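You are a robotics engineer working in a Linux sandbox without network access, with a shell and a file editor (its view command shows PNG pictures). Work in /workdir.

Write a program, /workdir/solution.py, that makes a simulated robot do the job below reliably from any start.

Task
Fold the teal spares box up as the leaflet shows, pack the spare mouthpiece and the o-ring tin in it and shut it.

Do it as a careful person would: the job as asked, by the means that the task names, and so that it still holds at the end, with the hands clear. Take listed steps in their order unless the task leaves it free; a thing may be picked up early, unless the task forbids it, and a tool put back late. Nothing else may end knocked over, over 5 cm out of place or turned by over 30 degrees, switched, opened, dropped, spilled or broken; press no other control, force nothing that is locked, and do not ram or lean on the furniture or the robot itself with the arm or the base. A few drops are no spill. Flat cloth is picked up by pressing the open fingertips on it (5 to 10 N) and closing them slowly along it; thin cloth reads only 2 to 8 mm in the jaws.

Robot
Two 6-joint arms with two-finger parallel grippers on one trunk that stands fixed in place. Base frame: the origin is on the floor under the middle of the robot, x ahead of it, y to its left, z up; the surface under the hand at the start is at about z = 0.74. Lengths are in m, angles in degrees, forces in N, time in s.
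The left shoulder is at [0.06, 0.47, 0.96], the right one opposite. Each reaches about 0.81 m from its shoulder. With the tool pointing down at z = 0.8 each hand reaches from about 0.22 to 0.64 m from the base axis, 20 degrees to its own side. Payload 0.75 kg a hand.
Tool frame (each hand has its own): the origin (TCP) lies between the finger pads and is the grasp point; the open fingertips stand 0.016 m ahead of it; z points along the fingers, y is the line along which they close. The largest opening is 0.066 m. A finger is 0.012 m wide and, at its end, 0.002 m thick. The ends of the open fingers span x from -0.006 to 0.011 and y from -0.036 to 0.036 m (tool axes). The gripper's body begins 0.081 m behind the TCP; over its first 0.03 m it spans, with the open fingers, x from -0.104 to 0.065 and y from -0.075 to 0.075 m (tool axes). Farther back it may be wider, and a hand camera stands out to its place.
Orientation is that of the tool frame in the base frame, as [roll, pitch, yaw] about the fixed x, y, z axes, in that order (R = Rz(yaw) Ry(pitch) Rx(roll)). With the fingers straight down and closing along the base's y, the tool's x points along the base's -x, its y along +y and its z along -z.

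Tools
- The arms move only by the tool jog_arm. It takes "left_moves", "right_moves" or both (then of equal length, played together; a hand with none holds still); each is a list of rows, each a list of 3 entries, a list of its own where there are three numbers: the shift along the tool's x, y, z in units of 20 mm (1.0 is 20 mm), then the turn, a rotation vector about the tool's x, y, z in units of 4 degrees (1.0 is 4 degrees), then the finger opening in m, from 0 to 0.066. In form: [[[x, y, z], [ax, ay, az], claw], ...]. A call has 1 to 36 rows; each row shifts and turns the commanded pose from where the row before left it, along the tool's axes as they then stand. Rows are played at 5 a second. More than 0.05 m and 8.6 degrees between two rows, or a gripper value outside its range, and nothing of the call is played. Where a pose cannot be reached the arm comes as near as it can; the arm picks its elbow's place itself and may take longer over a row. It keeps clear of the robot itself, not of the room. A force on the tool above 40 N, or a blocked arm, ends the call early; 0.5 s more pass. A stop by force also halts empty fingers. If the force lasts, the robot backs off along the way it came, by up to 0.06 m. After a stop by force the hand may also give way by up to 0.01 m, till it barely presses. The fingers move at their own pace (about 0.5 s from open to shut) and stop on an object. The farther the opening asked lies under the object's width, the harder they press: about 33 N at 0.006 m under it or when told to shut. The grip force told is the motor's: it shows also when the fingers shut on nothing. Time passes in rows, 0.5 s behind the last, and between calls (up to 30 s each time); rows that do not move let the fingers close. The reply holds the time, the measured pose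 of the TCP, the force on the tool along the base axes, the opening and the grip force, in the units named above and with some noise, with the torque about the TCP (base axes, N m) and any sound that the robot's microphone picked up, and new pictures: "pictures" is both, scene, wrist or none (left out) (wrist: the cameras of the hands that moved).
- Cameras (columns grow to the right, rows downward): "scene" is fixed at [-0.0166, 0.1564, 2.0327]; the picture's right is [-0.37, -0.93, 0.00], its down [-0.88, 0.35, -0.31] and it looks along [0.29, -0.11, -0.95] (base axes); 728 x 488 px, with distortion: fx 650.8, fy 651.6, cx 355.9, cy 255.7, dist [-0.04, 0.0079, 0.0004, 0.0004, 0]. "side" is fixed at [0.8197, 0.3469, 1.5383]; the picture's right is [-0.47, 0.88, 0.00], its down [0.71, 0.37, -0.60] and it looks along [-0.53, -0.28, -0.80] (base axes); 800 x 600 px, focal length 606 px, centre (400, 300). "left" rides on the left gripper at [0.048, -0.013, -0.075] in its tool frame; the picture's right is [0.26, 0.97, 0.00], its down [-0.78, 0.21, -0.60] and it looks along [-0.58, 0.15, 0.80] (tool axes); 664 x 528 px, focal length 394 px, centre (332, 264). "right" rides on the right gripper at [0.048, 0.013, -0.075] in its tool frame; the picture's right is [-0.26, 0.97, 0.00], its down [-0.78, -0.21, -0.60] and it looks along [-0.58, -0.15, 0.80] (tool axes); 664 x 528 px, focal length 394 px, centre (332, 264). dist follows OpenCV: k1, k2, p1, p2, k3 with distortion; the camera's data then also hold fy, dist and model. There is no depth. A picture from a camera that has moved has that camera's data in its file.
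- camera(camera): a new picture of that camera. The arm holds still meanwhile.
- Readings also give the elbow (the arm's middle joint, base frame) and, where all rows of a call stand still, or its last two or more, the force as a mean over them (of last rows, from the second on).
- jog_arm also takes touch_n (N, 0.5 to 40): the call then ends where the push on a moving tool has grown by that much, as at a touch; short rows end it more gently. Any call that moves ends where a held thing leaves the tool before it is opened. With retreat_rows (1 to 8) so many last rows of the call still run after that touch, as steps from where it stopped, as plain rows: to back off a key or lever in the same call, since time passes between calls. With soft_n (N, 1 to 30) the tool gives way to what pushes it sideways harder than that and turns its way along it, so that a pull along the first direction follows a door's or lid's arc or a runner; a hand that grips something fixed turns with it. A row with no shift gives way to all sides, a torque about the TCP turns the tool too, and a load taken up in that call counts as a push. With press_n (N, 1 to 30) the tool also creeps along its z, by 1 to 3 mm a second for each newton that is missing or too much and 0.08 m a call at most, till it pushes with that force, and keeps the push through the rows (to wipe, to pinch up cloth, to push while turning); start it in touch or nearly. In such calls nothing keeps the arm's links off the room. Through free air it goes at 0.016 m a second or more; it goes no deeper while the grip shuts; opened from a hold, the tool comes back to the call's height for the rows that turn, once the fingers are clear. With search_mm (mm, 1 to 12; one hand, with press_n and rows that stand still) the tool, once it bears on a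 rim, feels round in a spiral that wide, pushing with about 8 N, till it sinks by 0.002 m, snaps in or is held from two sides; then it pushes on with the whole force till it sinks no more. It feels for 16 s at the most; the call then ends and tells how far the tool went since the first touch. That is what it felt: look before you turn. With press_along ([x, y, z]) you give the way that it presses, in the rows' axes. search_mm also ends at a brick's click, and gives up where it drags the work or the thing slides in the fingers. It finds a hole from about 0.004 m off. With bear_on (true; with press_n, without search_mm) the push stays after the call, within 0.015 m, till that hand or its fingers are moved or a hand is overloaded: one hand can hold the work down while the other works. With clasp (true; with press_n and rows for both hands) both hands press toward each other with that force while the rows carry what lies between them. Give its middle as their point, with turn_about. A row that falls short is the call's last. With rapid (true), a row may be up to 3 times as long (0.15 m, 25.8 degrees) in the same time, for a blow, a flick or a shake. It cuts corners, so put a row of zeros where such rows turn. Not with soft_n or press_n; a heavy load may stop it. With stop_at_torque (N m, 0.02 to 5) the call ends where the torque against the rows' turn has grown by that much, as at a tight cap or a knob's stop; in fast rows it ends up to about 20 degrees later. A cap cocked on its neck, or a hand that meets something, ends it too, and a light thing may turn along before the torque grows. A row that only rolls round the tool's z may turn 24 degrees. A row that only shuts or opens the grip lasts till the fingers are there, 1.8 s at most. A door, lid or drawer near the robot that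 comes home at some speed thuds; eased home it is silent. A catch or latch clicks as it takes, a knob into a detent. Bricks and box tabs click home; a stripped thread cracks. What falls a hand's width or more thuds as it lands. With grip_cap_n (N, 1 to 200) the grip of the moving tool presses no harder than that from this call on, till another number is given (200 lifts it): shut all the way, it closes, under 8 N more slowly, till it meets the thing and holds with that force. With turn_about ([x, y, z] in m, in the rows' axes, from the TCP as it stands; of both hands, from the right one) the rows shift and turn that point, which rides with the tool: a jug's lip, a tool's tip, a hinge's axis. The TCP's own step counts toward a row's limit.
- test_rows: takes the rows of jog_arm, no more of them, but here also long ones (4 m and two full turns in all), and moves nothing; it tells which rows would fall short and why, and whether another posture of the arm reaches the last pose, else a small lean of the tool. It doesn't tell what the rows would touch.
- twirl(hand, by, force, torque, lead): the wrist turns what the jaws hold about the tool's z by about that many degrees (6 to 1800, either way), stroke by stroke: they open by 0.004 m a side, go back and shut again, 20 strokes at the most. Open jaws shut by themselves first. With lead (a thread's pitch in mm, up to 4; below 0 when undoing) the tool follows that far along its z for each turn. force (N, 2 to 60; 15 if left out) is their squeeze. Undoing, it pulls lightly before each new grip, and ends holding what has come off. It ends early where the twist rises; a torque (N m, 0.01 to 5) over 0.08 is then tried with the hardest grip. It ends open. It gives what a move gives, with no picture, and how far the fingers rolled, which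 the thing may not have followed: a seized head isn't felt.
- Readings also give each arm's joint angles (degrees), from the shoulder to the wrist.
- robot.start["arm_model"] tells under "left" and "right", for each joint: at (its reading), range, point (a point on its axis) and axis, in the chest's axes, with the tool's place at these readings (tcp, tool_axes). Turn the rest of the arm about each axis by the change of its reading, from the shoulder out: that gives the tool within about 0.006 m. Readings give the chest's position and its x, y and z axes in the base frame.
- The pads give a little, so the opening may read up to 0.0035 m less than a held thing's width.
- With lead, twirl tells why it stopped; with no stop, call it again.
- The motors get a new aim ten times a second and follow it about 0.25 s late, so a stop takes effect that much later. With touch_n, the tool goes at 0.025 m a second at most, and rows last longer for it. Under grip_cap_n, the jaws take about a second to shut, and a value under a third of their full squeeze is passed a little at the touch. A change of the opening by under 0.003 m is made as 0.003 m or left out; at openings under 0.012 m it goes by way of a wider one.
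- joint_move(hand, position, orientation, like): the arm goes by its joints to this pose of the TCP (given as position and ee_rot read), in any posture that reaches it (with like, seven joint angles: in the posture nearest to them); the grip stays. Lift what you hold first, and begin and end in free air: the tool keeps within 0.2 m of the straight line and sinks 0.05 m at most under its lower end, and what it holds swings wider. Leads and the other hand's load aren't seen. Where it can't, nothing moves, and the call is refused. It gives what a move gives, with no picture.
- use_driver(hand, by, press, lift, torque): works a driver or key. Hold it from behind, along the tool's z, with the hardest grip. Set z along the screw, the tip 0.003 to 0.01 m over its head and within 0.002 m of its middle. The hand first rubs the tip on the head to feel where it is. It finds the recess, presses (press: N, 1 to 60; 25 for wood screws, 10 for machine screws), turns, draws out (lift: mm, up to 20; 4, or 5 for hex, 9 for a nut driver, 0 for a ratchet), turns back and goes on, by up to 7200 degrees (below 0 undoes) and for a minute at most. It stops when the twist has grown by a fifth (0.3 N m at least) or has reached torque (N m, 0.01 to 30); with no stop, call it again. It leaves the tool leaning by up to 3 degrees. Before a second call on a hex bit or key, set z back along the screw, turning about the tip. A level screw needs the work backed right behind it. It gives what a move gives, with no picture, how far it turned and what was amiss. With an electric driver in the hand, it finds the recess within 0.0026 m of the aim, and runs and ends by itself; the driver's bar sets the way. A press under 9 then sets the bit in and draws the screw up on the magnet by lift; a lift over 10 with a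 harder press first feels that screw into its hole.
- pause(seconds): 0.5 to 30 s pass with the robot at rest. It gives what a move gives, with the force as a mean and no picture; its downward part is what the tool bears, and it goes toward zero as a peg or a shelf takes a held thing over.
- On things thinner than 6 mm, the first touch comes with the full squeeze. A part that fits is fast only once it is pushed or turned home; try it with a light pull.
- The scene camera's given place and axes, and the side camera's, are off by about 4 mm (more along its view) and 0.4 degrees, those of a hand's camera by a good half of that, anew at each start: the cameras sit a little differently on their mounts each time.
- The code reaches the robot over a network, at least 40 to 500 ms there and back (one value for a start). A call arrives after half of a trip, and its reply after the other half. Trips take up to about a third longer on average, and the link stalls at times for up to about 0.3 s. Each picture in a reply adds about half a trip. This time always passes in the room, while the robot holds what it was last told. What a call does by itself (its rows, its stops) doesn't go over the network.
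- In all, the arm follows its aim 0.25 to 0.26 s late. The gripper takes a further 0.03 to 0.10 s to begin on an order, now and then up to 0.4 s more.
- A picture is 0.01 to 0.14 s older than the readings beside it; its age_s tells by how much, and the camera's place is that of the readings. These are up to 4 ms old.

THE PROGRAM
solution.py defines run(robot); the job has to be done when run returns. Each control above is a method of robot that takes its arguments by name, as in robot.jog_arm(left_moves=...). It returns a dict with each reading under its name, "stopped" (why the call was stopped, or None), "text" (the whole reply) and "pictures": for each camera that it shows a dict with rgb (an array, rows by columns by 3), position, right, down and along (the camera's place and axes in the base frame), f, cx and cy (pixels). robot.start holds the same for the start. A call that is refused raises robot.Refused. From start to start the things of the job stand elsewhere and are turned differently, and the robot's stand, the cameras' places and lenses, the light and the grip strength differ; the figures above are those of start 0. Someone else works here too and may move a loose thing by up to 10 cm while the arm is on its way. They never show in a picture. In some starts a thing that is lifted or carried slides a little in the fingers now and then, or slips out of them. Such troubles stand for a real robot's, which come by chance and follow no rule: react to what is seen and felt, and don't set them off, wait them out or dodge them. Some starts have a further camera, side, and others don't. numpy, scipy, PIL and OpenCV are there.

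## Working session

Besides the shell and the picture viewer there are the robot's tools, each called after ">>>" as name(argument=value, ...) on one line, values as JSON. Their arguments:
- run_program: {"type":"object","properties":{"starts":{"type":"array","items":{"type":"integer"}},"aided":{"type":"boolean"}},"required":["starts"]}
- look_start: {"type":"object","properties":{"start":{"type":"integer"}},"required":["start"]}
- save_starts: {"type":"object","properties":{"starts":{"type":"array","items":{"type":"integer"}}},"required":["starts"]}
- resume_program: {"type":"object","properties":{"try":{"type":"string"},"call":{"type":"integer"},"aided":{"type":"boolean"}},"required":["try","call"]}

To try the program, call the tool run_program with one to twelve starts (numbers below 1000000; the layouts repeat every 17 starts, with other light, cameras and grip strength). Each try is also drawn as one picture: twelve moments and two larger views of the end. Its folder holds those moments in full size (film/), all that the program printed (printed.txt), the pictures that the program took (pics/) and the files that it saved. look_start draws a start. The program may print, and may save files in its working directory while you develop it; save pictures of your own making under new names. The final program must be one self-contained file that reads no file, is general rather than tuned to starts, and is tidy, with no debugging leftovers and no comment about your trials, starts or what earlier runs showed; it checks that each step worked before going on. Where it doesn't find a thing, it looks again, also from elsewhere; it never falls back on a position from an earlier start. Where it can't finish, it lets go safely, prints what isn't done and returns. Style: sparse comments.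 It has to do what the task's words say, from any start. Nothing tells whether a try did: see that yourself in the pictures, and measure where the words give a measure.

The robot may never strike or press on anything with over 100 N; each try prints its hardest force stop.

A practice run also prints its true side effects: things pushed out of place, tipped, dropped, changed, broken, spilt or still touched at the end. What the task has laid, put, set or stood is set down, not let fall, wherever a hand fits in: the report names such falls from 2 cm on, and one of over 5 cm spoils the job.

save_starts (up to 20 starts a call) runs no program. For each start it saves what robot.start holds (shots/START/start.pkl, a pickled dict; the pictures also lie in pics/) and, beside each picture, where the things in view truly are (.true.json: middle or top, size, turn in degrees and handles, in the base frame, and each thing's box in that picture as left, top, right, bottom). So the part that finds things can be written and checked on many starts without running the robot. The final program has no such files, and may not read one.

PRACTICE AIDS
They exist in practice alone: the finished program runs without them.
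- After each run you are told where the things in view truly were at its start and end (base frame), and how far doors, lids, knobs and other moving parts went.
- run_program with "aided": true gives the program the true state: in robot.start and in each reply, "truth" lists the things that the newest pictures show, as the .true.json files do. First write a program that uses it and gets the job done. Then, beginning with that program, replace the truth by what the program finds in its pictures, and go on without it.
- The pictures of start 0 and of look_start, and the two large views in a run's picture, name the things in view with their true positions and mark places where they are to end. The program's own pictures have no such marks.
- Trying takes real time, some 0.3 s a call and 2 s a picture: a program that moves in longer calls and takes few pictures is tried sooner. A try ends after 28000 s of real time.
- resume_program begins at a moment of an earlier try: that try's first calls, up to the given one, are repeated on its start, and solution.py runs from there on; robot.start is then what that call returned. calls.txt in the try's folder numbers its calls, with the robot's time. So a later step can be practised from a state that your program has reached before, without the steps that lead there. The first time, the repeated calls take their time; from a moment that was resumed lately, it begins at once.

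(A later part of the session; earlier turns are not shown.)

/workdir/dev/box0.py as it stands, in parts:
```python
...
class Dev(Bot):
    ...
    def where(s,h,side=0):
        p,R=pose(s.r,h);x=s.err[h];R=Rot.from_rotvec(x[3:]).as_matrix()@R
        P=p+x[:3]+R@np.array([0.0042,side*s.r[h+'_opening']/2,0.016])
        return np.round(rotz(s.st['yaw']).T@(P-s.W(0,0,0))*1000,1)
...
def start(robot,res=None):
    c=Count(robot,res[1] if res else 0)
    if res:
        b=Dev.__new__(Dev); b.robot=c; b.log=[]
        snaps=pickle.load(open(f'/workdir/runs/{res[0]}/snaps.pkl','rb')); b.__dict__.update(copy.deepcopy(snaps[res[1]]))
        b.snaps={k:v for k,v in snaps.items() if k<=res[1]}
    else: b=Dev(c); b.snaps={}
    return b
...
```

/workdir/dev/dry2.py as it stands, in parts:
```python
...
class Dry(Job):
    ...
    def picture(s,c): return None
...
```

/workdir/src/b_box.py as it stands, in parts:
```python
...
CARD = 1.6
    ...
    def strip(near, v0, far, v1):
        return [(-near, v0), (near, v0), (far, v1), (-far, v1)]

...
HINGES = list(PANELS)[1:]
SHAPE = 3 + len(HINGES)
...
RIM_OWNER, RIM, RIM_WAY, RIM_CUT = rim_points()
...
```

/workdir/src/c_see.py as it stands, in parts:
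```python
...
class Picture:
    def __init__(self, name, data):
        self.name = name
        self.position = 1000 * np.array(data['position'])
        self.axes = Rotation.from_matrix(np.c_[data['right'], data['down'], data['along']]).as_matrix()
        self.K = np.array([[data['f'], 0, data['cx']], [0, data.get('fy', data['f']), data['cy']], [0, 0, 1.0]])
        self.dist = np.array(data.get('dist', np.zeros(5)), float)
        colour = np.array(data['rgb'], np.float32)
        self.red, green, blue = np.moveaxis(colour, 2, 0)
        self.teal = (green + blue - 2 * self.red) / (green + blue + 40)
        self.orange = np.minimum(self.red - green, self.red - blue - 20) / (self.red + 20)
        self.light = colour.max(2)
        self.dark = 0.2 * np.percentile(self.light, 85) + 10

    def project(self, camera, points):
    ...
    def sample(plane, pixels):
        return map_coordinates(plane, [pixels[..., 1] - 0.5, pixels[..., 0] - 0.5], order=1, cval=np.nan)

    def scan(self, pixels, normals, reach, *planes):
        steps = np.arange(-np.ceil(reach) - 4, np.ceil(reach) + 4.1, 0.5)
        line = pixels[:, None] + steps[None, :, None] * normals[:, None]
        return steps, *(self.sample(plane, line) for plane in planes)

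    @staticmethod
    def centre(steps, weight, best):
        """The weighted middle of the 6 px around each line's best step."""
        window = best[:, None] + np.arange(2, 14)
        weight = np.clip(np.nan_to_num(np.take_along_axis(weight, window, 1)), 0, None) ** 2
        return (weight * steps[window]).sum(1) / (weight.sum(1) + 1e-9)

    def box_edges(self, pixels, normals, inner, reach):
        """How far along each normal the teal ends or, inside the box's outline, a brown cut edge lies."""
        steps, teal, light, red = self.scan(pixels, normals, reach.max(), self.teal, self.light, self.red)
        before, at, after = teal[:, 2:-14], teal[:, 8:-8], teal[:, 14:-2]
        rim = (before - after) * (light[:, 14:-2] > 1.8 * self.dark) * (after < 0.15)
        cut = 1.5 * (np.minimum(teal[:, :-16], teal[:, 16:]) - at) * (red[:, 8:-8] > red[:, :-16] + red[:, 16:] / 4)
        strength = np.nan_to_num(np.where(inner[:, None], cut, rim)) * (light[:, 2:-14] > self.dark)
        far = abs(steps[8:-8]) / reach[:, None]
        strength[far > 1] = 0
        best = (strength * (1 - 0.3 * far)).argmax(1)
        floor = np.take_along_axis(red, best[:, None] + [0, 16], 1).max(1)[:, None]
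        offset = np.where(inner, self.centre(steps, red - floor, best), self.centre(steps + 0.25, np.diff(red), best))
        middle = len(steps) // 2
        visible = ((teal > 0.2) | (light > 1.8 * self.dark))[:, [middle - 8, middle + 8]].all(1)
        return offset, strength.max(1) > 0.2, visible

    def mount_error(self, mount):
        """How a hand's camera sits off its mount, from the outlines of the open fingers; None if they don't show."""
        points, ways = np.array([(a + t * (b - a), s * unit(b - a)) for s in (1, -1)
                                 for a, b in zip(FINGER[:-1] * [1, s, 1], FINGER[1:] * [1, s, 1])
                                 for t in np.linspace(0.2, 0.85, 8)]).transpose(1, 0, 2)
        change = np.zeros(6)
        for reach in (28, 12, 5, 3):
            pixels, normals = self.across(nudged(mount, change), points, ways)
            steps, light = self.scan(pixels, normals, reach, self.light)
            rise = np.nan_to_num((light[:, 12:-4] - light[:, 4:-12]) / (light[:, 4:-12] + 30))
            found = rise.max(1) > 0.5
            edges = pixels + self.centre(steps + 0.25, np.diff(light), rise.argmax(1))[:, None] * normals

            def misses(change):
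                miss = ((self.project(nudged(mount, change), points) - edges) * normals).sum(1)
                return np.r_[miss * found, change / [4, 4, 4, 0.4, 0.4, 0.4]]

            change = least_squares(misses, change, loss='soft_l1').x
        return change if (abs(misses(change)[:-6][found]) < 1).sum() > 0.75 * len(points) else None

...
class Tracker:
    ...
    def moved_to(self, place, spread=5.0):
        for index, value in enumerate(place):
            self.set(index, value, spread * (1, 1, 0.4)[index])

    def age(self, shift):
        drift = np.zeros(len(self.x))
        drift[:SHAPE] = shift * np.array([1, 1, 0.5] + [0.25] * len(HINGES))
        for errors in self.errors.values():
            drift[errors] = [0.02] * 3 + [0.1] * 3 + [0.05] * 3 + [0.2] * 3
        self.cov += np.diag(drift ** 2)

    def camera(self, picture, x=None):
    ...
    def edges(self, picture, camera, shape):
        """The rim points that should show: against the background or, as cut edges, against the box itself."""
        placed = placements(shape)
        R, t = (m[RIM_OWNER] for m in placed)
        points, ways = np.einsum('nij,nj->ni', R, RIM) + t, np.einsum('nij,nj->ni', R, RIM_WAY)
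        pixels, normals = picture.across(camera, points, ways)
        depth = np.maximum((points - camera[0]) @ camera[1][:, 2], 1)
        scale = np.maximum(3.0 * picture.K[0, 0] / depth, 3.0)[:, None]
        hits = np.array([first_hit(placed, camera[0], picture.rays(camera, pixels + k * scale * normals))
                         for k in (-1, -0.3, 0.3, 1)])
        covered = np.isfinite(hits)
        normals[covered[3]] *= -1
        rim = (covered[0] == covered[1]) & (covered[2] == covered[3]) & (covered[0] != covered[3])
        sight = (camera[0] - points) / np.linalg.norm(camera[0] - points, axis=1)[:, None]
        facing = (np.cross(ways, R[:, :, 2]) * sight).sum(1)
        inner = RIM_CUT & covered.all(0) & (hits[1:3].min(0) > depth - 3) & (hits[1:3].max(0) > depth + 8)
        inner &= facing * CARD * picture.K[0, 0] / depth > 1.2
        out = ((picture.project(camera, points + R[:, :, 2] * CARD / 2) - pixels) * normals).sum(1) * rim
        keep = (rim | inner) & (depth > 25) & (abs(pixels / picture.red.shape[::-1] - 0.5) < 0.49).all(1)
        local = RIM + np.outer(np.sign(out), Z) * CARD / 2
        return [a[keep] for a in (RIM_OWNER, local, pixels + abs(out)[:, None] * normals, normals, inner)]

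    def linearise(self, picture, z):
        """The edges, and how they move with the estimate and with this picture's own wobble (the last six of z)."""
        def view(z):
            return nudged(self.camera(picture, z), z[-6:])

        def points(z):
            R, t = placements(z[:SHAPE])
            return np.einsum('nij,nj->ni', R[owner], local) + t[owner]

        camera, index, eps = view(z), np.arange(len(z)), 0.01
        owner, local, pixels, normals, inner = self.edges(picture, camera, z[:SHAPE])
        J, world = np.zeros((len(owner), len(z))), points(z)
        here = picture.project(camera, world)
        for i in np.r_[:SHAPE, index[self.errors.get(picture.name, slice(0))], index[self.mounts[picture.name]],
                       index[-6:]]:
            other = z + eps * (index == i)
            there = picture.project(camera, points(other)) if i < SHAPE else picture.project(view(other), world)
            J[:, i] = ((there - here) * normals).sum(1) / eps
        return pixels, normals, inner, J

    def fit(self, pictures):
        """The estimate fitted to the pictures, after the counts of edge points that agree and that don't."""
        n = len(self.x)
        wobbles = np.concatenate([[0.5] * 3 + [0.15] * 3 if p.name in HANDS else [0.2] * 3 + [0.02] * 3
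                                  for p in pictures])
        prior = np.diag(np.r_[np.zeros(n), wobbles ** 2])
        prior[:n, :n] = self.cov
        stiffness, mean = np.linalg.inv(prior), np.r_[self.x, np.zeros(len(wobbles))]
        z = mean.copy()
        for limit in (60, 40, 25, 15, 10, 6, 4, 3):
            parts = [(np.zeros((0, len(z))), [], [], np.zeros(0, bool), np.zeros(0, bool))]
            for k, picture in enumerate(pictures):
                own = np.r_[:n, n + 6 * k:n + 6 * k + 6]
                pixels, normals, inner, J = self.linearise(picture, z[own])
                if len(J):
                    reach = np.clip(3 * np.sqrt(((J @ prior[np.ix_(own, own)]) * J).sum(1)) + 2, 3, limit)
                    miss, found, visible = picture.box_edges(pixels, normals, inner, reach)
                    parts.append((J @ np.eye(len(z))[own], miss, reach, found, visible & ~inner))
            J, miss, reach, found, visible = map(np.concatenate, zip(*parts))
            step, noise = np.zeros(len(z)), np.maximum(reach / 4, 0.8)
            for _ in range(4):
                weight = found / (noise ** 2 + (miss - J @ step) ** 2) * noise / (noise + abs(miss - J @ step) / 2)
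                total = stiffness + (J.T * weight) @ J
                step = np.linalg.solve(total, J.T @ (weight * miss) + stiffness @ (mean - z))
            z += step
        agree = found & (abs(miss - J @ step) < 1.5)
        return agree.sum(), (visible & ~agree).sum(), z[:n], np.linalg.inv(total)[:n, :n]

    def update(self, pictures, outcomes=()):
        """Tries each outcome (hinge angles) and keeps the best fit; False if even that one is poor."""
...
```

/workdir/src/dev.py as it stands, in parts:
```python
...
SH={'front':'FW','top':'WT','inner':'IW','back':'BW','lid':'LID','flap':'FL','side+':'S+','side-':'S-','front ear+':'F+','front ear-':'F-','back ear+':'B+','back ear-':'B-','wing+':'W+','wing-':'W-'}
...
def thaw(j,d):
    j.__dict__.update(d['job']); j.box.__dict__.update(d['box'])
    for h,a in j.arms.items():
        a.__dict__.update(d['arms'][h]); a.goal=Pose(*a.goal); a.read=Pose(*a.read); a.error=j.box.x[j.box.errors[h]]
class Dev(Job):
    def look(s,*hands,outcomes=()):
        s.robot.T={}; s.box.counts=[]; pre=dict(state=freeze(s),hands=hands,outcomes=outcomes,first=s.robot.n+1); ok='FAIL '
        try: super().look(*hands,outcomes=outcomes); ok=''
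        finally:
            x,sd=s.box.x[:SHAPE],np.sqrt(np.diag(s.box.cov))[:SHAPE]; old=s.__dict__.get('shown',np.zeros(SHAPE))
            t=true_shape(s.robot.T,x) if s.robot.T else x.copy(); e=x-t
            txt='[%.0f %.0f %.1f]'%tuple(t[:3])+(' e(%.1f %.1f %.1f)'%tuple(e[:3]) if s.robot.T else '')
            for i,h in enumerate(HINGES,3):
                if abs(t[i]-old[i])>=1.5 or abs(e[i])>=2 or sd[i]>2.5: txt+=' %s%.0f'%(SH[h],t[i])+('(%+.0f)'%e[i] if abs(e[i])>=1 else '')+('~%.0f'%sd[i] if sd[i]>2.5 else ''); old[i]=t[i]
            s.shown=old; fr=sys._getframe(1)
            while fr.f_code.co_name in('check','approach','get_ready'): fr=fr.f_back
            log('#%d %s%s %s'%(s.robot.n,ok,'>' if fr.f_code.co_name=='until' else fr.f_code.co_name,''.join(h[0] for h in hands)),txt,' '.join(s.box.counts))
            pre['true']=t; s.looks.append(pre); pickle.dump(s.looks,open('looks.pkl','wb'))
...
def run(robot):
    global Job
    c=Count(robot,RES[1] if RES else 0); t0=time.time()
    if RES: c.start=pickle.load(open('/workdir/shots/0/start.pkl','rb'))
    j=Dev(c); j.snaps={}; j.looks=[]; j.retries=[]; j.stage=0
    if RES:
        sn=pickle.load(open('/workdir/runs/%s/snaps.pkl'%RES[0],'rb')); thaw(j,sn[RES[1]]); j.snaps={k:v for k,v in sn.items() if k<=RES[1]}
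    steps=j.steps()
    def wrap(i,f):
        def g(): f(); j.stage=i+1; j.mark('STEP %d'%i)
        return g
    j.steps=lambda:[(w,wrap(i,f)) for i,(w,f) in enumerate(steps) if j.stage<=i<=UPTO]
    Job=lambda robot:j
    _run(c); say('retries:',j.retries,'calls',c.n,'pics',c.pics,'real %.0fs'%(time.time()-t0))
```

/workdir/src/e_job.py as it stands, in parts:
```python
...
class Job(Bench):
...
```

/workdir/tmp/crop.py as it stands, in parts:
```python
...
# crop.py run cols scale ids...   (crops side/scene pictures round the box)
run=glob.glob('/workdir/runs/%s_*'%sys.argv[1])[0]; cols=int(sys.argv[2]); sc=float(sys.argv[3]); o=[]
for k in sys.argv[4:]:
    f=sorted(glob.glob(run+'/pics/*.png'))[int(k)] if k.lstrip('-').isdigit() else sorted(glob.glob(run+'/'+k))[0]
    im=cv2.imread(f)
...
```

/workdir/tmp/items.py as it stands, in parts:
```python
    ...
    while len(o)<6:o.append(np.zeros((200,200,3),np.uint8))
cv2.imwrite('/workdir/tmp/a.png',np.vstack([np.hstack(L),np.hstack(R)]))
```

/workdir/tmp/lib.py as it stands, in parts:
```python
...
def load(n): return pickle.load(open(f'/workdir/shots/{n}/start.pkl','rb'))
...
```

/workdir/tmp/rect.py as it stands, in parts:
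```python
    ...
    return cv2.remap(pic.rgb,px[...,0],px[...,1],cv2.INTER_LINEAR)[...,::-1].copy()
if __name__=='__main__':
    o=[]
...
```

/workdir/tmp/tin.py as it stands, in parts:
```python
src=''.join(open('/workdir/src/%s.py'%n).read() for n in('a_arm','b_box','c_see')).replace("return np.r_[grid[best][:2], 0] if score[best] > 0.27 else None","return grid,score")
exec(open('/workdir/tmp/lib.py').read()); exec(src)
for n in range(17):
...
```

>>> run_program(starts=[0], aided=true)

```text
start 0: the program ran to its end; ended at 487 s after 323 calls; force stops 0; side effects: none; picture: runs/039_start0/film.png
truly, at the start (base frame, m): teal spares box middle [0.359, -0.031, 0.741], turned -12.0 degrees; spare mouthpiece middle [0.379, 0.291, 0.749], turned 10.0 degrees; teal spares box inside top [0.359, -0.029, 0.742], turned -12.0 degrees; o-ring tin middle [0.393, -0.251, 0.748], turned -88.0 degrees; teal spares box lid middle [0.395, 0.135, 0.741], turned to -0.0 degrees (shut 90.0, open 0.0); teal spares box lid flap middle [0.412, 0.212, 0.741], turned to -0.0 degrees (shut 90.0, open 0.0); teal spares box left lid wing middle [0.301, 0.159, 0.741], turned to 0.0 degrees (shut 90.0, open 0.0); teal spares box back wall middle [0.378, 0.054, 0.741], turned to -0.0 degrees (shut 90.0, open 0.0); teal spares box right lid wing middle [0.491, 0.118, 0.741], turned to 0.0 degrees (shut 90.0, open 0.0); teal spares box inner wall middle [0.328, -0.172, 0.741], turned to -0.0 degrees (shut 90.0, open 0.0); teal spares box wall top middle [0.334, -0.144, 0.741], turned to -0.0 degrees (shut 90.0, open 0.0); teal spares box left back ear middle [0.272, 0.076, 0.741], turned to 0.0 degrees (shut 90.0, open 0.0); teal spares box front wall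 middle [0.341, -0.115, 0.741], turned to -0.0 degrees (shut 90.0, open 0.0); teal spares box right front ear middle [0.446, -0.138, 0.741], turned to -0.0 degrees (shut 90.0, open 0.0); teal spares box right back ear middle [0.483, 0.031, 0.741], turned to 0.0 degrees (shut 90.0, open 0.0); teal spares box left front ear middle [0.235, -0.092, 0.741], turned to -0.0 degrees (shut 90.0, open 0.0)
truly, at the end (base frame, m): teal spares box middle [0.355, -0.016, 0.741], turned 5.0 degrees; spare mouthpiece middle [0.394, 0.326, 0.749], turned 10.0 degrees; teal spares box inside top [0.355, -0.015, 0.742], turned 5.0 degrees; o-ring tin middle [0.33, -0.277, 0.748], turned -88.0 degrees; teal spares box left front ear middle [0.306, -0.079, 0.77], turned to 88.0 degrees (shut 90.0, open 0.0); teal spares box left side middle [0.272, -0.023, 0.768], turned to 85.6 degrees (shut 90.0, open 0.0); teal spares box right front ear middle [0.413, -0.069, 0.769], turned to 88.4 degrees (shut 90.0, open 0.0); teal spares box lid middle [0.34, 0.153, 0.741], turned to 0.1 degrees (shut 90.0, open 0.0); teal spares box front wall middle [0.362, -0.102, 0.741], turned to 0.5 degrees (shut 90.0, open 0.0); teal spares box lid flap middle [0.333, 0.232, 0.741], turned to 0.0 degrees (shut 90.0, open 0.0); teal spares box left back ear middle [0.261, 0.062, 0.767], turned to -6.7 degrees (shut 90.0, open 0.0); teal spares box wall top middle [0.365, -0.131, 0.741], turned to 0.5 degrees (shut 90.0, open 0.0); teal spares box right back ear middle [0.432, 0.077, 0.768], turned to -4.4 degrees (shut 90.0, open 0.0); teal spares box back wall middle [0.347, 0.071, 0.741], turned to -0.1 degrees (shut 90.0, open 0.0); teal spares box left lid wing middle [0.242, 0.148, 0.741], turned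 to 0.4 degrees (shut 90.0, open 0.0); teal spares box inner wall middle [0.368, -0.16, 0.742], turned to 0.3 degrees (shut 90.0, open 0.0)
truly, parts that move: teal spares box lid turns from 90 (shut) to 0 (open) degrees: -0 at the start, -0.1 to 8.6 on the way, 0.1 at the end; teal spares box lid flap turns from 90 (shut) to 0 (open) degrees: -0 at the start, -0 to -0 on the way, 0 at the end; teal spares box left lid wing turns from 90 (shut) to 0 (open) degrees: 0 at the start, 0 to 0.4 on the way, 0.4 at the end; teal spares box back wall turns from 90 (shut) to 0 (open) degrees: -0 at the start, -12.1 to 0.5 on the way, -0.1 at the end; teal spares box right lid wing turns from 90 (shut) to 0 (open) degrees: 0 at the start, 0 to 0.3 on the way, 0.3 at the end; teal spares box inner wall turns from 90 (shut) to 0 (open) degrees: -0 at the start, -0 to 0.3 on the way, 0.3 at the end; teal spares box wall top turns from 90 (shut) to 0 (open) degrees: -0 at the start, -0 to 0.5 on the way, 0.5 at the end; teal spares box left back ear turns from 90 (shut) to 0 (open) degrees: 0 at the start, -20.4 to 0.3 on the way, -6.7 at the end
Stopped: could not fold an ear. Not done: fold the ears; latch the front wall; fold the back wall, wings and flap; pack the mouthpiece; pack the tin; shut the lid.
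retries: ['slide the blank into reach x2', 'slide the blank into reach x4', 'fold an ear x3'] calls 323 pics 122 real 556s
```

```bash
cd /workdir; cat runs/039*/log.txt | cut -c1-200
```

```text
#4 begin  [359 -31 -12.3] e(1.3 -0.9 -0.3) 342/1
#5 spot mouthpiece scene [381.1 291.1 -78. ] e[   2.1    0.1 -178. ] 
#6 spot tin scene [ 393. -253.    0.] e[ 0. -2.  0.] 
#11 survey l [359 -31 -12.3] e(-0.4 0.8 -0.2) 372/47
#14 survey l [359 -31 -12.3] e(-0.9 1.0 -0.2) 329/30
#17 survey l [359 -31 -12.4] e(-0.8 1.5 -0.2) 365/51
#22 survey r [359 -31 -12.3] e(-1.6 0.3 -0.3) 432/59
#25 survey r [359 -31 -12.3] e(-1.4 0.4 -0.4) 304/32
#28 survey r [359 -31 -12.3] e(-1.3 0.5 -0.3) 443/53
MARK STEP 0 30
#31 spot mouthpiece scene [379.1 292.7 -78. ] e[   0.1    1.7 -178. ] 
#34 spot mouthpiece left [375.4 292.6 -82. ] e[  -3.6    1.6 -182. ] 
#36 spot mouthpiece left [374.8 291.7 -82. ] e[  -4.2    0.7 -182. ] 
#47 spot mouthpiece left [390.  327.6 -82. ] e[  -4.     1.6 -182. ] 
#49 > l [359 -31 -12.3] e(-2.5 0.3 -0.1) 462/2
MARK set the mouthpiece aside 49
#50 spot tin scene None  MISSED [0.393, -0.251, 0.748]
#53 spot tin right [ 391. -253.    0.] e[-2. -2.  0.] 
#55 spot tin right [ 388. -251.    0.] e[-5.  0.  0.] 
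#66 spot tin right [ 326. -278.    0.] e[-4. -1.  0.] 
#68 > r [359 -31 -12.3] e(-2.4 0.1 -0.2) 351/3
MARK set the tin aside 68
MARK STEP 1 68
#73 stage lr [359 -31 -12.3] e(-2.5 0.2 -0.2) 688/74
#75 stage  [359 -31 -12.3] e(-2.4 0.2 -0.2) 196/20
#83 > lr [363 -9 15.9] e(-3.3 0.1 -0.1) 691/33
#88 stage lr [363 -9 15.9] e(-3.3 0.4 -0.1) 673/78
#90 stage  [363 -9 15.8] e(-3.1 0.4 -0.0) 218/32
#98 > lr [363 -11 20.8] e(-3.5 0.1 -0.2) 677/46
MARK slide the blank into reach 98
#103 survey l [363 -11 20.9] e(-3.3 0.2 -0.2) 410/62
#106 survey l [363 -11 20.9] e(-3.3 0.3 -0.2) 309/41
#109 survey l [363 -11 20.8] e(-3.3 0.2 -0.2) 397/21
#112 survey l [363 -11 20.8] e(-3.5 0.6 -0.2) 387/23
#115 survey l [363 -11 20.9] e(-3.4 0.5 -0.2) 409/61
#120 survey r [363 -11 20.8] e(-3.5 0.4 -0.2) WT0~3 410/39
#123 survey r [363 -11 20.8] e(-3.1 0.5 -0.2) WT0~3 295/26
#126 survey r [363 -11 20.8] e(-3.6 0.4 -0.2) WT0~3 IW0~3 S-0(-2) 402/43
#129 survey r [363 -11 20.8] e(-3.2 0.8 -0.2) WT0~3 B-2 374/23
#132 survey r [363 -11 20.8] e(-3.3 0.7 -0.2) WT0~3 IW0~3 S-0(-2) 415/42
#139 lift_edge l [363 -11 20.8] e(-3.1 0.6 -0.2) WT0~3 IW1~3 383/47
#149 > l [363 -10 20.9] e(-3.2 0.5 -0.2) WT0~3 IW1~3 S+11 370/46 383/32
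MARK lift a side wall 149
#154 fold l [363 -10 20.9] e(-3.2 0.5 -0.2) WT0~3 IW1~3 386/30
#163 > l [363 -11 21.0] e(-3.1 1.1 -0.2) WT0~3 IW0~3 S+86(+2) F+-4(+3) B+-4(+3) 308/139 307/118 384/38 384/39
MARK fold a side wall 163
#168 lift_edge r [363 -11 21.0] e(-2.8 1.1 -0.2) WT0~3 IW-0~3 F+-4(+3) B+-4(+3) 294/49
#178 > r [362 -10 20.8] e(-3.0 0.9 -0.2) WT0~3 IW-0~3 F+-4(+3) B+-4(+3) S-11 262/78 274/59
MARK lift a side wall 178
#183 fold r [362 -10 20.8] e(-3.0 0.9 -0.2) WT0~3 IW-0~3 F+-4(+3) B+-4(+3) 277/62
#192 > r [360 -10 20.8] e(-1.7 1.3 0.0) WT0~3 IW-0(+1)~3 S+86(+3) F+-4(+4) S-87 F--7(+2) B--7(+8) 263/143 235/131 395/56 396/57
MARK fold a side wall 192
MARK STEP 2 192
#197 stage lr [360 -10 20.8] e(-2.6 1.9 -0.2) WT0~3 IW-0(+1)~3 S+88 B--7(+7) 626/148
#199 stage  [360 -10 20.8] e(-2.3 1.7 -0.1) WT0~3 IW-0(+1)~3 S+86(+2) B--7(+7) 224/63
#207 > lr [357 -18 11.2] e(-3.5 1.7 -0.2) WT0(-1)~3 IW-0(+2)~3 S+88 B--7(+5) 691/128
#212 stage lr [357 -18 11.2] e(-3.7 1.5 -0.2) WT0(-2)~3 IW-0(+2)~3 S-89 707/141
#214 stage  [357 -18 11.2] e(-3.4 1.5 -0.2) WT0(-2)~3 IW-0(+2)~3 S+86(+2) S-87(+2) 231/29
#222 > lr [357 -15 7.2] e(-3.9 1.7 -0.3) WT0(-2)~3 IW-0(+2)~3 S+88 S-89 706/149
#227 stage lr [357 -15 7.2] e(-3.9 1.6 -0.3) WT0(-3)~3 IW-0(+3)~3 712/135
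#229 stage  [357 -15 7.2] e(-3.7 1.4 -0.3) WT0(-3)~3 IW-0(+3)~3 S+86(+2) S-87(+2) 225/30
#237 > lr [356 -14 6.1] e(-3.9 1.3 -0.4) WT0(-3)~3 IW-0(+3)~3 S+88 S-89 709/146
#242 stage lr [356 -14 6.1] e(-3.8 1.3 -0.3) WT0(-4)~3 IW-0(+4)~3 711/139
#244 stage  [356 -14 6.1] e(-3.9 1.3 -0.4) WT0(-4)~3 IW-0(+4)~3 S+86(+2) S-87(+2) 220/33
#252 > lr [355 -13 5.0] e(-4.2 1.6 -0.3) WT0(-5)~3 IW-0(+4)~3 S+88 S-89 712/134
MARK slide the blank into reach 252
#257 fold r [355 -13 5.1] e(-4.2 1.3 -0.3) WT0(-5)~3 IW-0(+4)~3 S+86(+2) 406/37
#268 > r [356 -13 5.3] e(-4.1 1.4 -0.4) WT0(-5)~3 IW-0(+4)~3 F+88(-2) 314/74 312/51 324/53
MARK fold an ear 268
#273 fold r [356 -13 5.3] e(-4.0 1.3 -0.4) WT0(-5)~3 IW-0(+4)~3 S+88 F+87 S-86(+2) 296/49
#284 > r [355 -13 5.2] e(-4.2 1.4 -0.4) WT0(-5)~3 IW-0(+6)~3 F+88(-2) F-88(-46)~7 304/85 330/68 326/76
#289 fold r [355 -13 5.2] e(-4.8 1.5 -0.5) WT0(-5)~3 IW-0(+6)~3 F+87 F-88(-40)~5 316/39
#300 > r [355 -16 5.2] e(-4.2 1.5 -0.5) WT0(-5)~3 IW6~3 LID0(-2) F+88(-2) S-82(+4) F-69(-5) 344/59 345/59 340/61
#305 fold r [355 -16 5.2] e(-3.8 1.8 -0.5) WT0(-6)~3 IW6~3 S-82(+4) F-69(-5) 326/41
#316 > r [355 -16 5.0] e(-3.8 1.3 -0.4) WT0(-8)~3 IW0(+7)~3 S-86 F-88(-44)~8 310/93 312/93 313/94
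retries: ['slide the blank into reach x2', 'slide the blank into reach x4', 'fold an ear x3'] calls 323 pics 122 real 556s
```

```bash
cd /workdir; ls runs/039*/ runs/039*/pics | head -16; sed -n 76,81p runs/039*/calls.txt | cut -c1-260; cat > tmp/replay.py <<'E'
# replay.py run call [draw]: refits a look offline; draws the edges for the true shape (or each outcome)
import sys,os,pickle,glob,json,numpy as np
os.chdir('/workdir/tmp')
for n in('a_arm','b_box','c_see','d_bench','e_job','dev'): exec(compile(open('/workdir/src/%s.py'%n).read(),n,'exec'))
class R_:
    def __init__(s,st): s.start=st
_job=Job(R_(pickle.load(open('/workdir/shots/0/start.pkl','rb'))))
def load_pic(run,n):
    f=PICS[run][n]; d=json.load(open(f[:-4]+'.json')); d['rgb']=cv2.imread(f)[:,:,::-1]; p=Picture(f[:-4].split('_')[-1],d); p.bgr=cv2.imread(f); return p
PICS={}
def looks(run):
    run=glob.glob('/workdir/runs/%s_*'%run)[0]
    cams=[int(l.split()[0].strip('#:')) for l in open(run+'/calls.txt') if 'camera' in l and l.split()[0].strip('#:').isdigit()]
    fs=[f for f in sorted(glob.glob(run+'/pics/*.png')) if not os.path.basename(f).startswith('000')]
    PICS[run]=dict(zip(cams[-len(fs):],fs))
    return run,{l['first']+len(l['hands']):l for l in pickle.load(open(run+'/looks.pkl','rb'))}
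def setup(run,l):
    thaw(_job,copy.deepcopy(l['state'])); return _job.box,[load_pic(run,l['first']+i) for i in range(len(l['hands'])+1)]
def draw(box,p,zoom=1):
    im=p.bgr.copy(); cam=box.camera(p); o,lo,px,nm,inner=box.edges(p,cam,box.x[:SHAPE]); miss,found,vis=p.box_edges(px,nm,inner,np.full(len(px),3.))
    if p.name=='scene':
        c=p.project(cam,np.r_[box.x[:2]+[0,40],760]); M=np.array([[2.4,0,332-2.4*c[0]],[0,2.4,264-2.4*c[1]]]); im=cv2.warpAffine(im,M,(664,528),flags=cv2.INTER_CUBIC); px=(px-.5)@M[:,:2].T+M[:,2]+.5
    for q,i,f,v,m in zip(px,inner,found,vis,miss): cv2.circle(im,(int(q[0]),int(q[1])),1,((0,255,255) if i else (0,255,0)) if f and abs(m)<1.5 else ((255,0,255) if i else (0,0,255)) if v else (255,0,0),-1)
    return im
if __name__=='__main__':
    run,L=looks(sys.argv[1]); rows=[]
    for k in sys.argv[2:]:
        l=L[int(k)]; box,pics=setup(run,l); box.age(3.); box.counts=[]; box.update(pics,l['outcomes']); print(k,box.counts,box.x[:SHAPE]-l['true'])
        box.x[3:SHAPE]=l['true'][3:]; rows+=[draw(box,p) for p in pics]
    rows+=[rows[0]*0]*(len(rows)%2); cv2.imwrite('/workdir/tmp/a.png',np.vstack([np.hstack(rows[i:i+2]) for i in range(0,len(rows),2)]))
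E
python3 tmp/replay.py 039 284 192
```

```text
runs/039_start0/:
calls.txt
film
film.png
log.txt
looks.pkl
pics
printed.txt
snaps.pkl
solution.py

runs/039_start0/pics:
000_left.json
000_left.png
000_right.json
000_right.png
76 102.2 s jog_arm
77 103.3 s jog_arm
78 108.0 s jog_arm
79 110.0 s jog_arm
80 112.2 s jog_arm
81 112.3 s camera
284 ['304/85', '330/68', '326/76'] [ -4.2   1.4  -0.4   1.1  -5.2   5.7   1.2  -1.6  -0.   -0.   -1.8  -1.5  -0.6  -0.8 -45.6   0.4   0.1]
192 ['263/143', '235/131', '395/56', '396/57'] [-1.7  1.3  0.  -0.   0.1  1.   0.4 -0.4  0.   3.   4.4 -0.7 -0.6  0.1  2.3  7.7  0. ]
```

View /workdir/tmp/a.png

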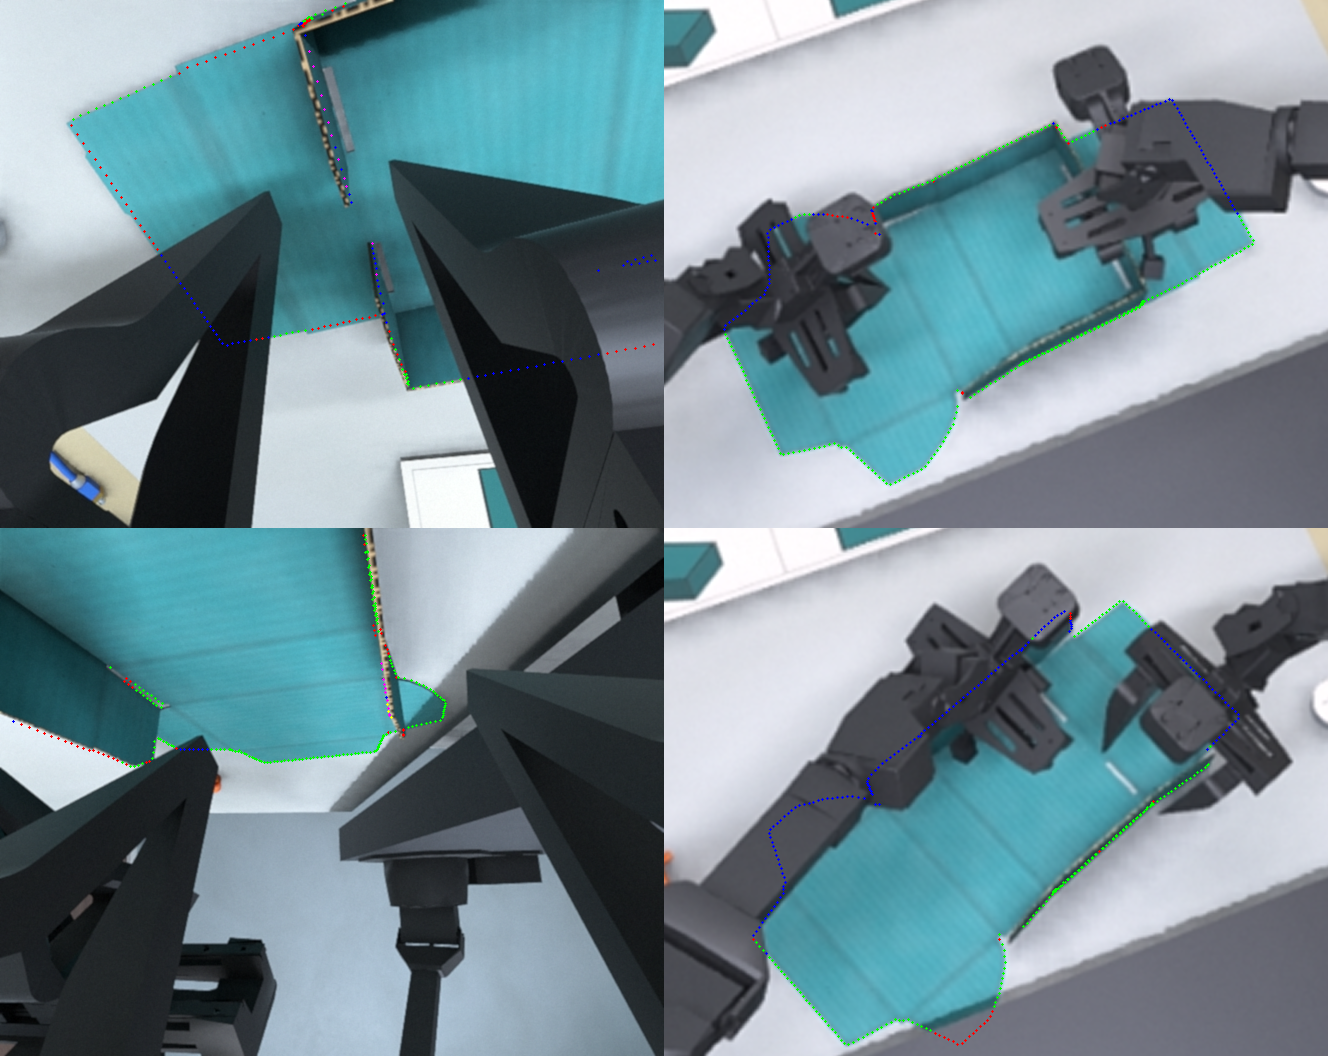

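```bash
cd /workdir; python3 - <<'E'
p='/workdir/src/c_see.py'; s=open(p).read()
a=s.index("    def box_edges("); b=s.index("    def mount_error(")
s=s[:a]+'''    def box_edges(self, pixels, normals, band, reach):
        """How far along each normal the teal ends or, where a band's width is given, a brown cut edge crosses it."""
        zoom = np.maximum(band / 3, 1)
        steps, teal, light, tint = self.scan(pixels, normals * zoom[:, None], reach.max(), self.teal, self.light, self.tint)
        before, at, after = teal[:, 2:-14], teal[:, 8:-8], teal[:, 14:-2]
        rim = np.minimum(before - after, before) * (light[:, 14:-2] > 1.8 * self.dark) * (after < 0.15)
        flanks = np.minimum(teal[:, :-16], teal[:, 16:])
        cut = 1.5 * (flanks - at) * (flanks > 0.2)
        strength = np.nan_to_num(np.where(band[:, None] > 0, cut, rim)) * (light[:, 2:-14] > self.dark)
        far = abs(steps[8:-8]) * (zoom / reach)[:, None]
        strength[far > 1] = 0
        best = (strength * (1 - 0.3 * far)).argmax(1)
        floor = np.take_along_axis(teal, best[:, None] + [0, 16], 1).min(1)[:, None]
        offset = np.where(band > 0, self.centre(steps, floor - teal, best), self.centre(steps + 0.25, -np.diff(tint), best))
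        middle = len(steps) // 2
        visible = ((teal > 0.2) | (light > 2.2 * self.dark))[:, [middle - 8, middle + 8]].all(1)
        return offset * zoom, strength.max(1) > 0.2, visible & ((band == 0) | (band > 2))

'''+s[b:]
s=s.replace("""        self.teal = (green + blue - 2 * self.red) / (green + blue + 40)
""","""        self.tint = green + blue - 2 * self.red
        self.teal = self.tint / (green + blue + 40)
""")
s=s.replace("""        line = pixels[:, None] + steps[None, :, None] * normals[:, None]
        return steps, *(self.sample(plane, line) for plane in planes)""","""        line = pixels[:, None] + steps[None, :, None] * normals[:, None]
        beside = normals[:, None, ::-1] * [2, -2]
        return steps, *(sum(self.sample(plane, line + k * beside) for k in (-1, 0, 1)) / 3 for plane in planes)""")
a=s.index("        sight = (camera[0] - points)"); b=s.index("    def linearise(")
s=s[:a]+'''        face = R[:, :, 2] * CARD / 2
        band = abs(((picture.project(camera, points + face) - pixels) * normals).sum(1)) * 2
        inner = RIM_CUT & covered.all(0) & (hits[1:3].min(0) > depth - 3) & (hits[1:3].max(0) > depth + 8)
        inner &= (band > 1.2) & ((np.cross(ways, face) * (camera[0] - points)).sum(1) > 0)
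        keep = (rim | inner) & (depth > 25) & (abs(pixels / picture.red.shape[::-1] - 0.5) < 0.49).all(1)
        toward = np.sign((face * (camera[0] - points)).sum(1))[:, None] * rim[:, None]
        pixels = picture.project(camera, points + toward * face)
        return [a[keep] for a in (RIM_OWNER, RIM + toward * Z * CARD / 2, pixels, normals, band * inner)]

'''+s[b:]
s=s.replace("owner, local, pixels, normals, inner = self.edges","owner, local, pixels, normals, band = self.edges").replace("return pixels, normals, inner, J","return pixels, normals, band, J")
s=s.replace("pixels, normals, inner, J = self.linearise","pixels, normals, band, J = self.linearise").replace("picture.box_edges(pixels, normals, inner, reach)","picture.box_edges(pixels, normals, band, reach)").replace("found, visible & ~inner))","found, visible))")
open(p,'w').write(s)
p='/workdir/tmp/replay.py'; s=open(p).read(); s=s.replace("zip(px,inner,found","zip(px,inner>0,found"); open(p,'w').write(s)
E
cat > tmp/seq.py <<'E'
# seq.py run [from [to]]: replays all looks in order with the present code
import sys; __name__='x'
exec(open('/workdir/tmp/replay.py').read())
run,L=looks(sys.argv[1]); lo,hi=[int(a) for a in sys.argv[2:]]+[0,9999][len(sys.argv)-2:]; x=None; t0=time.time(); E=[]
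for k,l in L.items():
    if not lo<=k<=hi: continue
    box,pics=setup(run,l)
    if x is not None:
        px,pc=box.x.copy(),box.cov.copy(); box.x[:]=x; box.cov=cov
        if pc[0,1]==0: box.moved_to(px[:3],pc[0,0]**.5)
    box.age(3.); box.counts=[]; ok=box.update(pics,l['outcomes']); x,cov=box.x.copy(),box.cov.copy(); e=x[:SHAPE]-l['true']; sd=np.sqrt(np.diag(cov)); E.append(e)
    bad=' '.join('%s%.0f(%+.0f)'%(SH[h],l['true'][i],e[i])+('~%.0f'%sd[i] if sd[i]>2.5 else '') for i,h in enumerate(HINGES,3) if abs(e[i])>=2)
    if bad or not ok or l['outcomes'] or len(E)%5==1: print(k,''.join(h[0] for h in l['hands']),'' if ok else 'POOR',e[:3],bad,*box.counts)
print('rms',np.sqrt((np.array(E)**2).mean(0)),'%.0fs'%(time.time()-t0))
E
python3 tmp/seq.py 039
```

```text
4   [ 3.1 -1.2 -0.3]  339/4
25 r  [ 0.7  0.  -0.4]  300/12
49 l  [-0.5 -0.3 -0.2]  459/7
68 r  [-0.3 -0.4 -0.2]  348/7
75   [-0.2 -0.2 -0.2]  196/3
83 lr  [-1.3 -0.4 -0.2]  685/36
98 lr  [-1.7 -0.3 -0.2]  670/47
103 l  [-1.5  0.  -0.3]  405/49
120 r  [-1.6  0.3 -0.2]  402/32
123 r  [-1.3  0.4 -0.2] W-0(+2) 292/26
126 r  [-1.9  0.3 -0.3] W-0(+3) 399/41
129 r  [-1.5  0.6 -0.3] W-0(+3) 371/23
132 r  [-1.6  0.4 -0.2] W-0(+2) 410/30
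139 l  [-1.4  0.5 -0.3] W-0(+3) 381/56
149 l  [-1.5  0.5 -0.3] W-0(+3) 364/51 377/37
154 l  [-1.5  0.6 -0.3] W-0(+3) 384/34
163 l  [-1.4  1.2 -0.3] F+-4(+3) B+-4(+3) W-0(+4) 305/145 307/123 389/45 389/46
168 r  [-1.3  1.  -0.3] F+-4(+3) B+-4(+3) 286/34
178 r  [-1.4  0.9 -0.3] F+-4(+3) B+-4(+3) 263/55 275/34
183 r  [-1.4  0.7 -0.3] F+-4(+3) B+-4(+3) 278/44
192 r  [5.3 2.6 0.7] S+86(+4) F+-4(+3) S-87(-4) F--7(+6) B--7(+5) 245/158 241/151 338/79 337/78
197 lr  [ 4.8  3.6 -0.3] S-88(-3) 561/213
199   [5.9 4.  1. ] BW-0(-2) S+86(+3) 182/57
207 lr  [-1.7  1.8 -0.3] WT0(-3)~3 IW-0(+3)~3 704/112
212 lr  [-2.1  1.7 -0.3] WT0(-3)~3 IW-0(+4)~3 715/126
214   [-2.6  1.4 -0.3] WT0(-3)~3 IW-0(+4)~3 213/25
222 lr  [-2.9  1.7 -0.4] WT0(-4)~3 IW-0(+5)~3 727/127
227 lr  [-2.9  1.6 -0.4] WT0(-4)~3 IW-0(+5)~3 719/125
229   [-3.1  1.4 -0.4] WT0(-4)~3 IW-0(+5)~3 218/13
237 lr  [-3.3  1.4 -0.4] WT0(-5)~3 IW-0(+6)~3 739/107
242 lr  [-3.2  1.4 -0.4] WT0(-6)~3 IW-0(+7)~3 729/112
244   [-3.5  1.4 -0.4] WT0(-6)~3 IW-0(+7)~3 216/10
252 lr  [-3.8  1.8 -0.4] WT0(-7)~3 IW-0(+8)~3 LID0(-2) 740/107
257 r  [-3.8  1.9 -0.4] WT0(-7)~3 IW-0(+8)~3 426/43
268 r  [-3.9  1.5 -0.5] WT0(-7)~3 IW-0(+7)~3 310/60 310/44 336/43
273 r  [-4.2  1.8 -0.5] WT0(-7)~3 IW-0(+8)~3 295/44
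284 r  [-4.4  1.2 -0.5] WT0(-8)~3 IW-0(+8)~3 311/65 326/85 341/67
289 r  [-4.8  1.4 -0.5] WT0(-8)~3 IW-0(+8)~3 312/52
300 r  [-3.9  1.5 -0.5] WT0(-9)~3 IW6(+2)~3 LID0(-2) 240/155 257/140 257/139
305 r  [-3.2  1.7 -0.5] WT0(-10)~3 IW6(+4)~3 LID0(-2) 258/116
316 r  [-4.4  1.7 -0.5] WT0(-11)~3 IW0(+10)~3 S-86(-3) 303/83 302/87 318/70
rms [2.7 1.3 0.4 0.4 3.9 3.7 0.9 1.2 0.4 0.8 1.  1.  0.7 1.2 1.  0.9 1.3] 26s
```

```bash
cd /workdir; cat >> tmp/seq.py <<'E'
if os.environ.get('DRAW'):
    rows=[draw(box,p) for p in pics]; rows+=[rows[0]*0]*(len(rows)%2); cv2.imwrite('/workdir/tmp/a.png',np.vstack([np.hstack(rows[i:i+2]) for i in range(0,len(rows),2)])); print(box.x[SHAPE:])
E
DRAW=1 python3 tmp/seq.py 039 0 252 | tail -3
```

```text
rms [2.3 1.2 0.3 0.4 2.3 2.7 0.7 1.  0.4 0.8 1.  1.  0.7 1.1 1.  0.9 1.3] 20s
[ 0.1 -0.   0.2 -1.2  2.7 -0.3 -0.6  0.3  0.2  8.6  3.6 -2.3  0.6 -0.   0.1 -2.1  1.2 -2.4  0.  -0.6  0.6 -0.5  3.9 -0.7 -1.  -0.1  1.5  0.   0.  -0.3 -0.2 -0.5  2.8 -0.  -0.  -0.3  6.9  5.1 -4.3
 -0.  -0.3  0.2]
```

View /workdir/tmp/a.png

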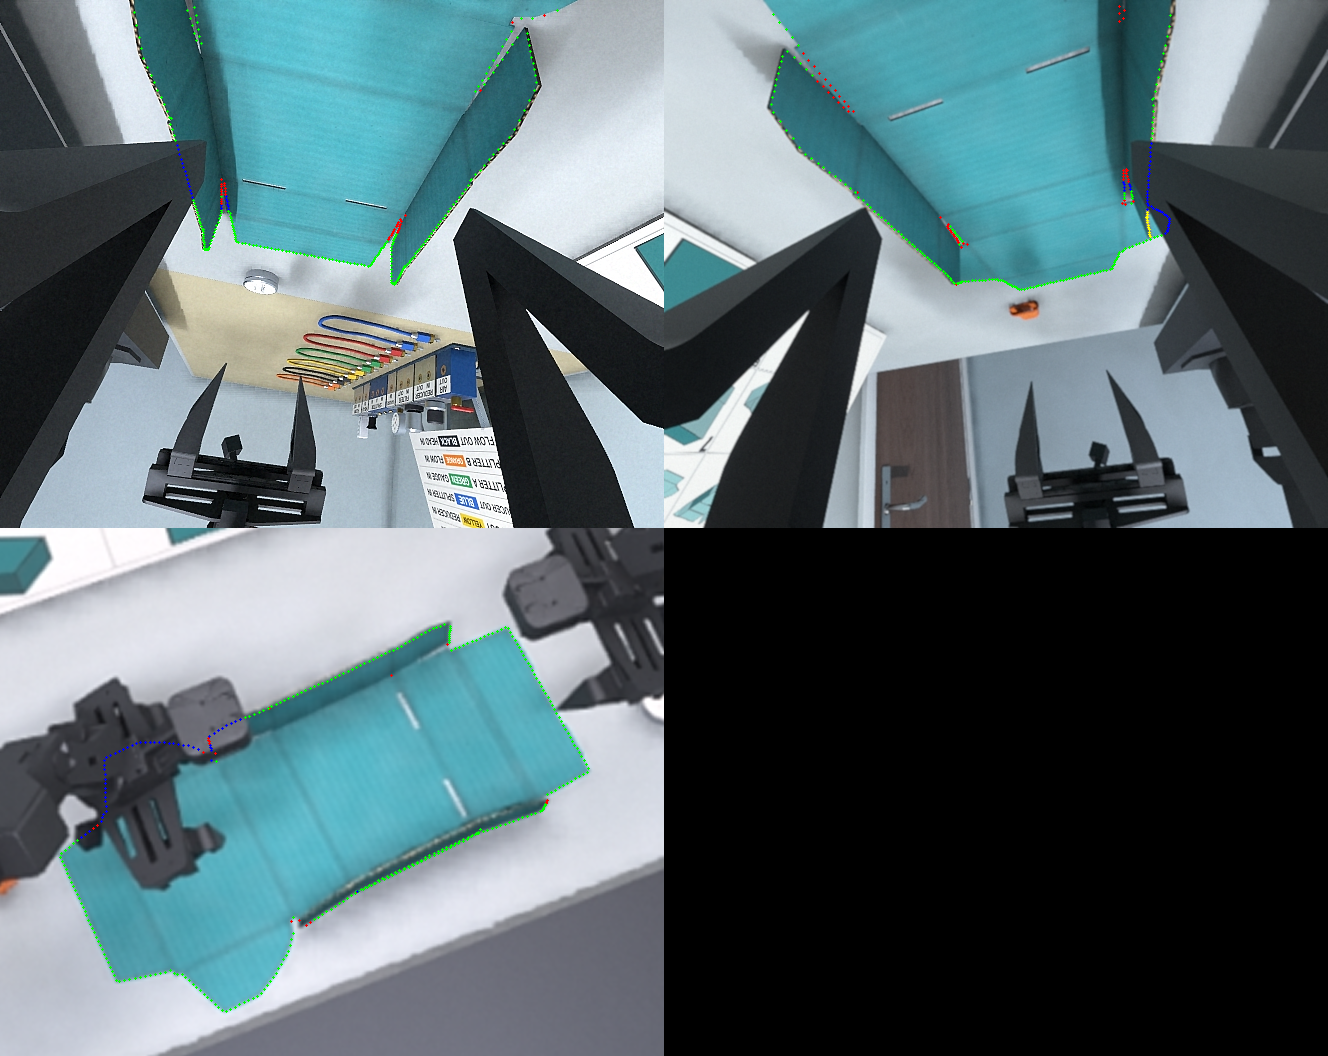

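```bash
cd /workdir; python3 - <<'E'
p='/workdir/src/c_see.py'; s=open(p).read()
s=s.replace("""                         for k in (-1, -0.3, 0.3, 1)])
        covered = np.isfinite(hits)
        normals[covered[3]] *= -1
        rim = (covered[0] == covered[1]) & (covered[2] == covered[3]) & (covered[0] != covered[3])
""","""                         for k in (-1.8, -1, -0.3, 0.3, 1, 1.8)])
        covered = np.isfinite(hits)
        normals[covered[3]] *= -1
        rim = (covered[1:3].all(0) & ~covered[3:].any(0)) | (covered[3:5].all(0) & ~covered[:3].any(0))
""")
s=s.replace("inner = RIM_CUT & covered.all(0) & (hits[1:3].min(0) > depth - 3) & (hits[1:3].max(0) > depth + 8)","inner = RIM_CUT & covered[1:5].all(0) & (hits[2:4].min(0) > depth - 3) & (hits[2:4].max(0) > depth + 8)")
s=s.replace("np.array([1, 1, 0.5] + [0.25] * len(HINGES))","np.array([1, 1, 0.5] + [0.25 * (h != 'top') for h in HINGES])")
open(p,'w').write(s)
E
DRAW=1 python3 tmp/seq.py 039 0 192 | tail -12 | cut -c1-200
```

```text
103 l  [-1.6  0.  -0.3]  400/22
120 r  [-1.6  0.5 -0.3]  378/26
139 l  [-1.4  0.5 -0.3]  376/30
149 l  [-1.6  0.4 -0.3]  357/47 372/33
163 l  [-1.3  1.  -0.3] F+-4(+3) B+-4(+3) 301/116 302/117 380/30 380/30
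168 r  [-1.5  0.7 -0.4] F+-4(+3) B+-4(+3) 278/32
178 r  [-1.6  0.6 -0.3] F+-4(+3) B+-4(+3) 260/48 268/30
183 r  [-1.5  0.6 -0.3] F+-4(+3) B+-4(+3) 267/36
192 r  [5.3 2.6 0.6] S+86(+2) F+-4(+3) S-87(-4) F--7(+5) B--7(+5) 208/132 201/124 322/69 317/71
rms [1.7 0.7 0.3 0.4 0.3 0.5 0.5 0.8 0.3 0.5 1.3 1.2 0.2 0.9 1.1 0.9 0.7] 16s
[-0.2  0.2 -0.1 -0.7  2.8 -0.6 -0.9 -0.  -0.8  7.9  1.7 -0.7  0.5  0.1 -0.1 -2.3  0.7 -2.7  0.2 -0.2  0.6  1.1  3.8  1.1 -1.  -0.1  1.5  0.1  0.  -0.3 -0.2 -0.6  2.8 -0.  -0.1 -0.3  6.1  3.4 -3.5
  0.  -0.3  0. ]
```

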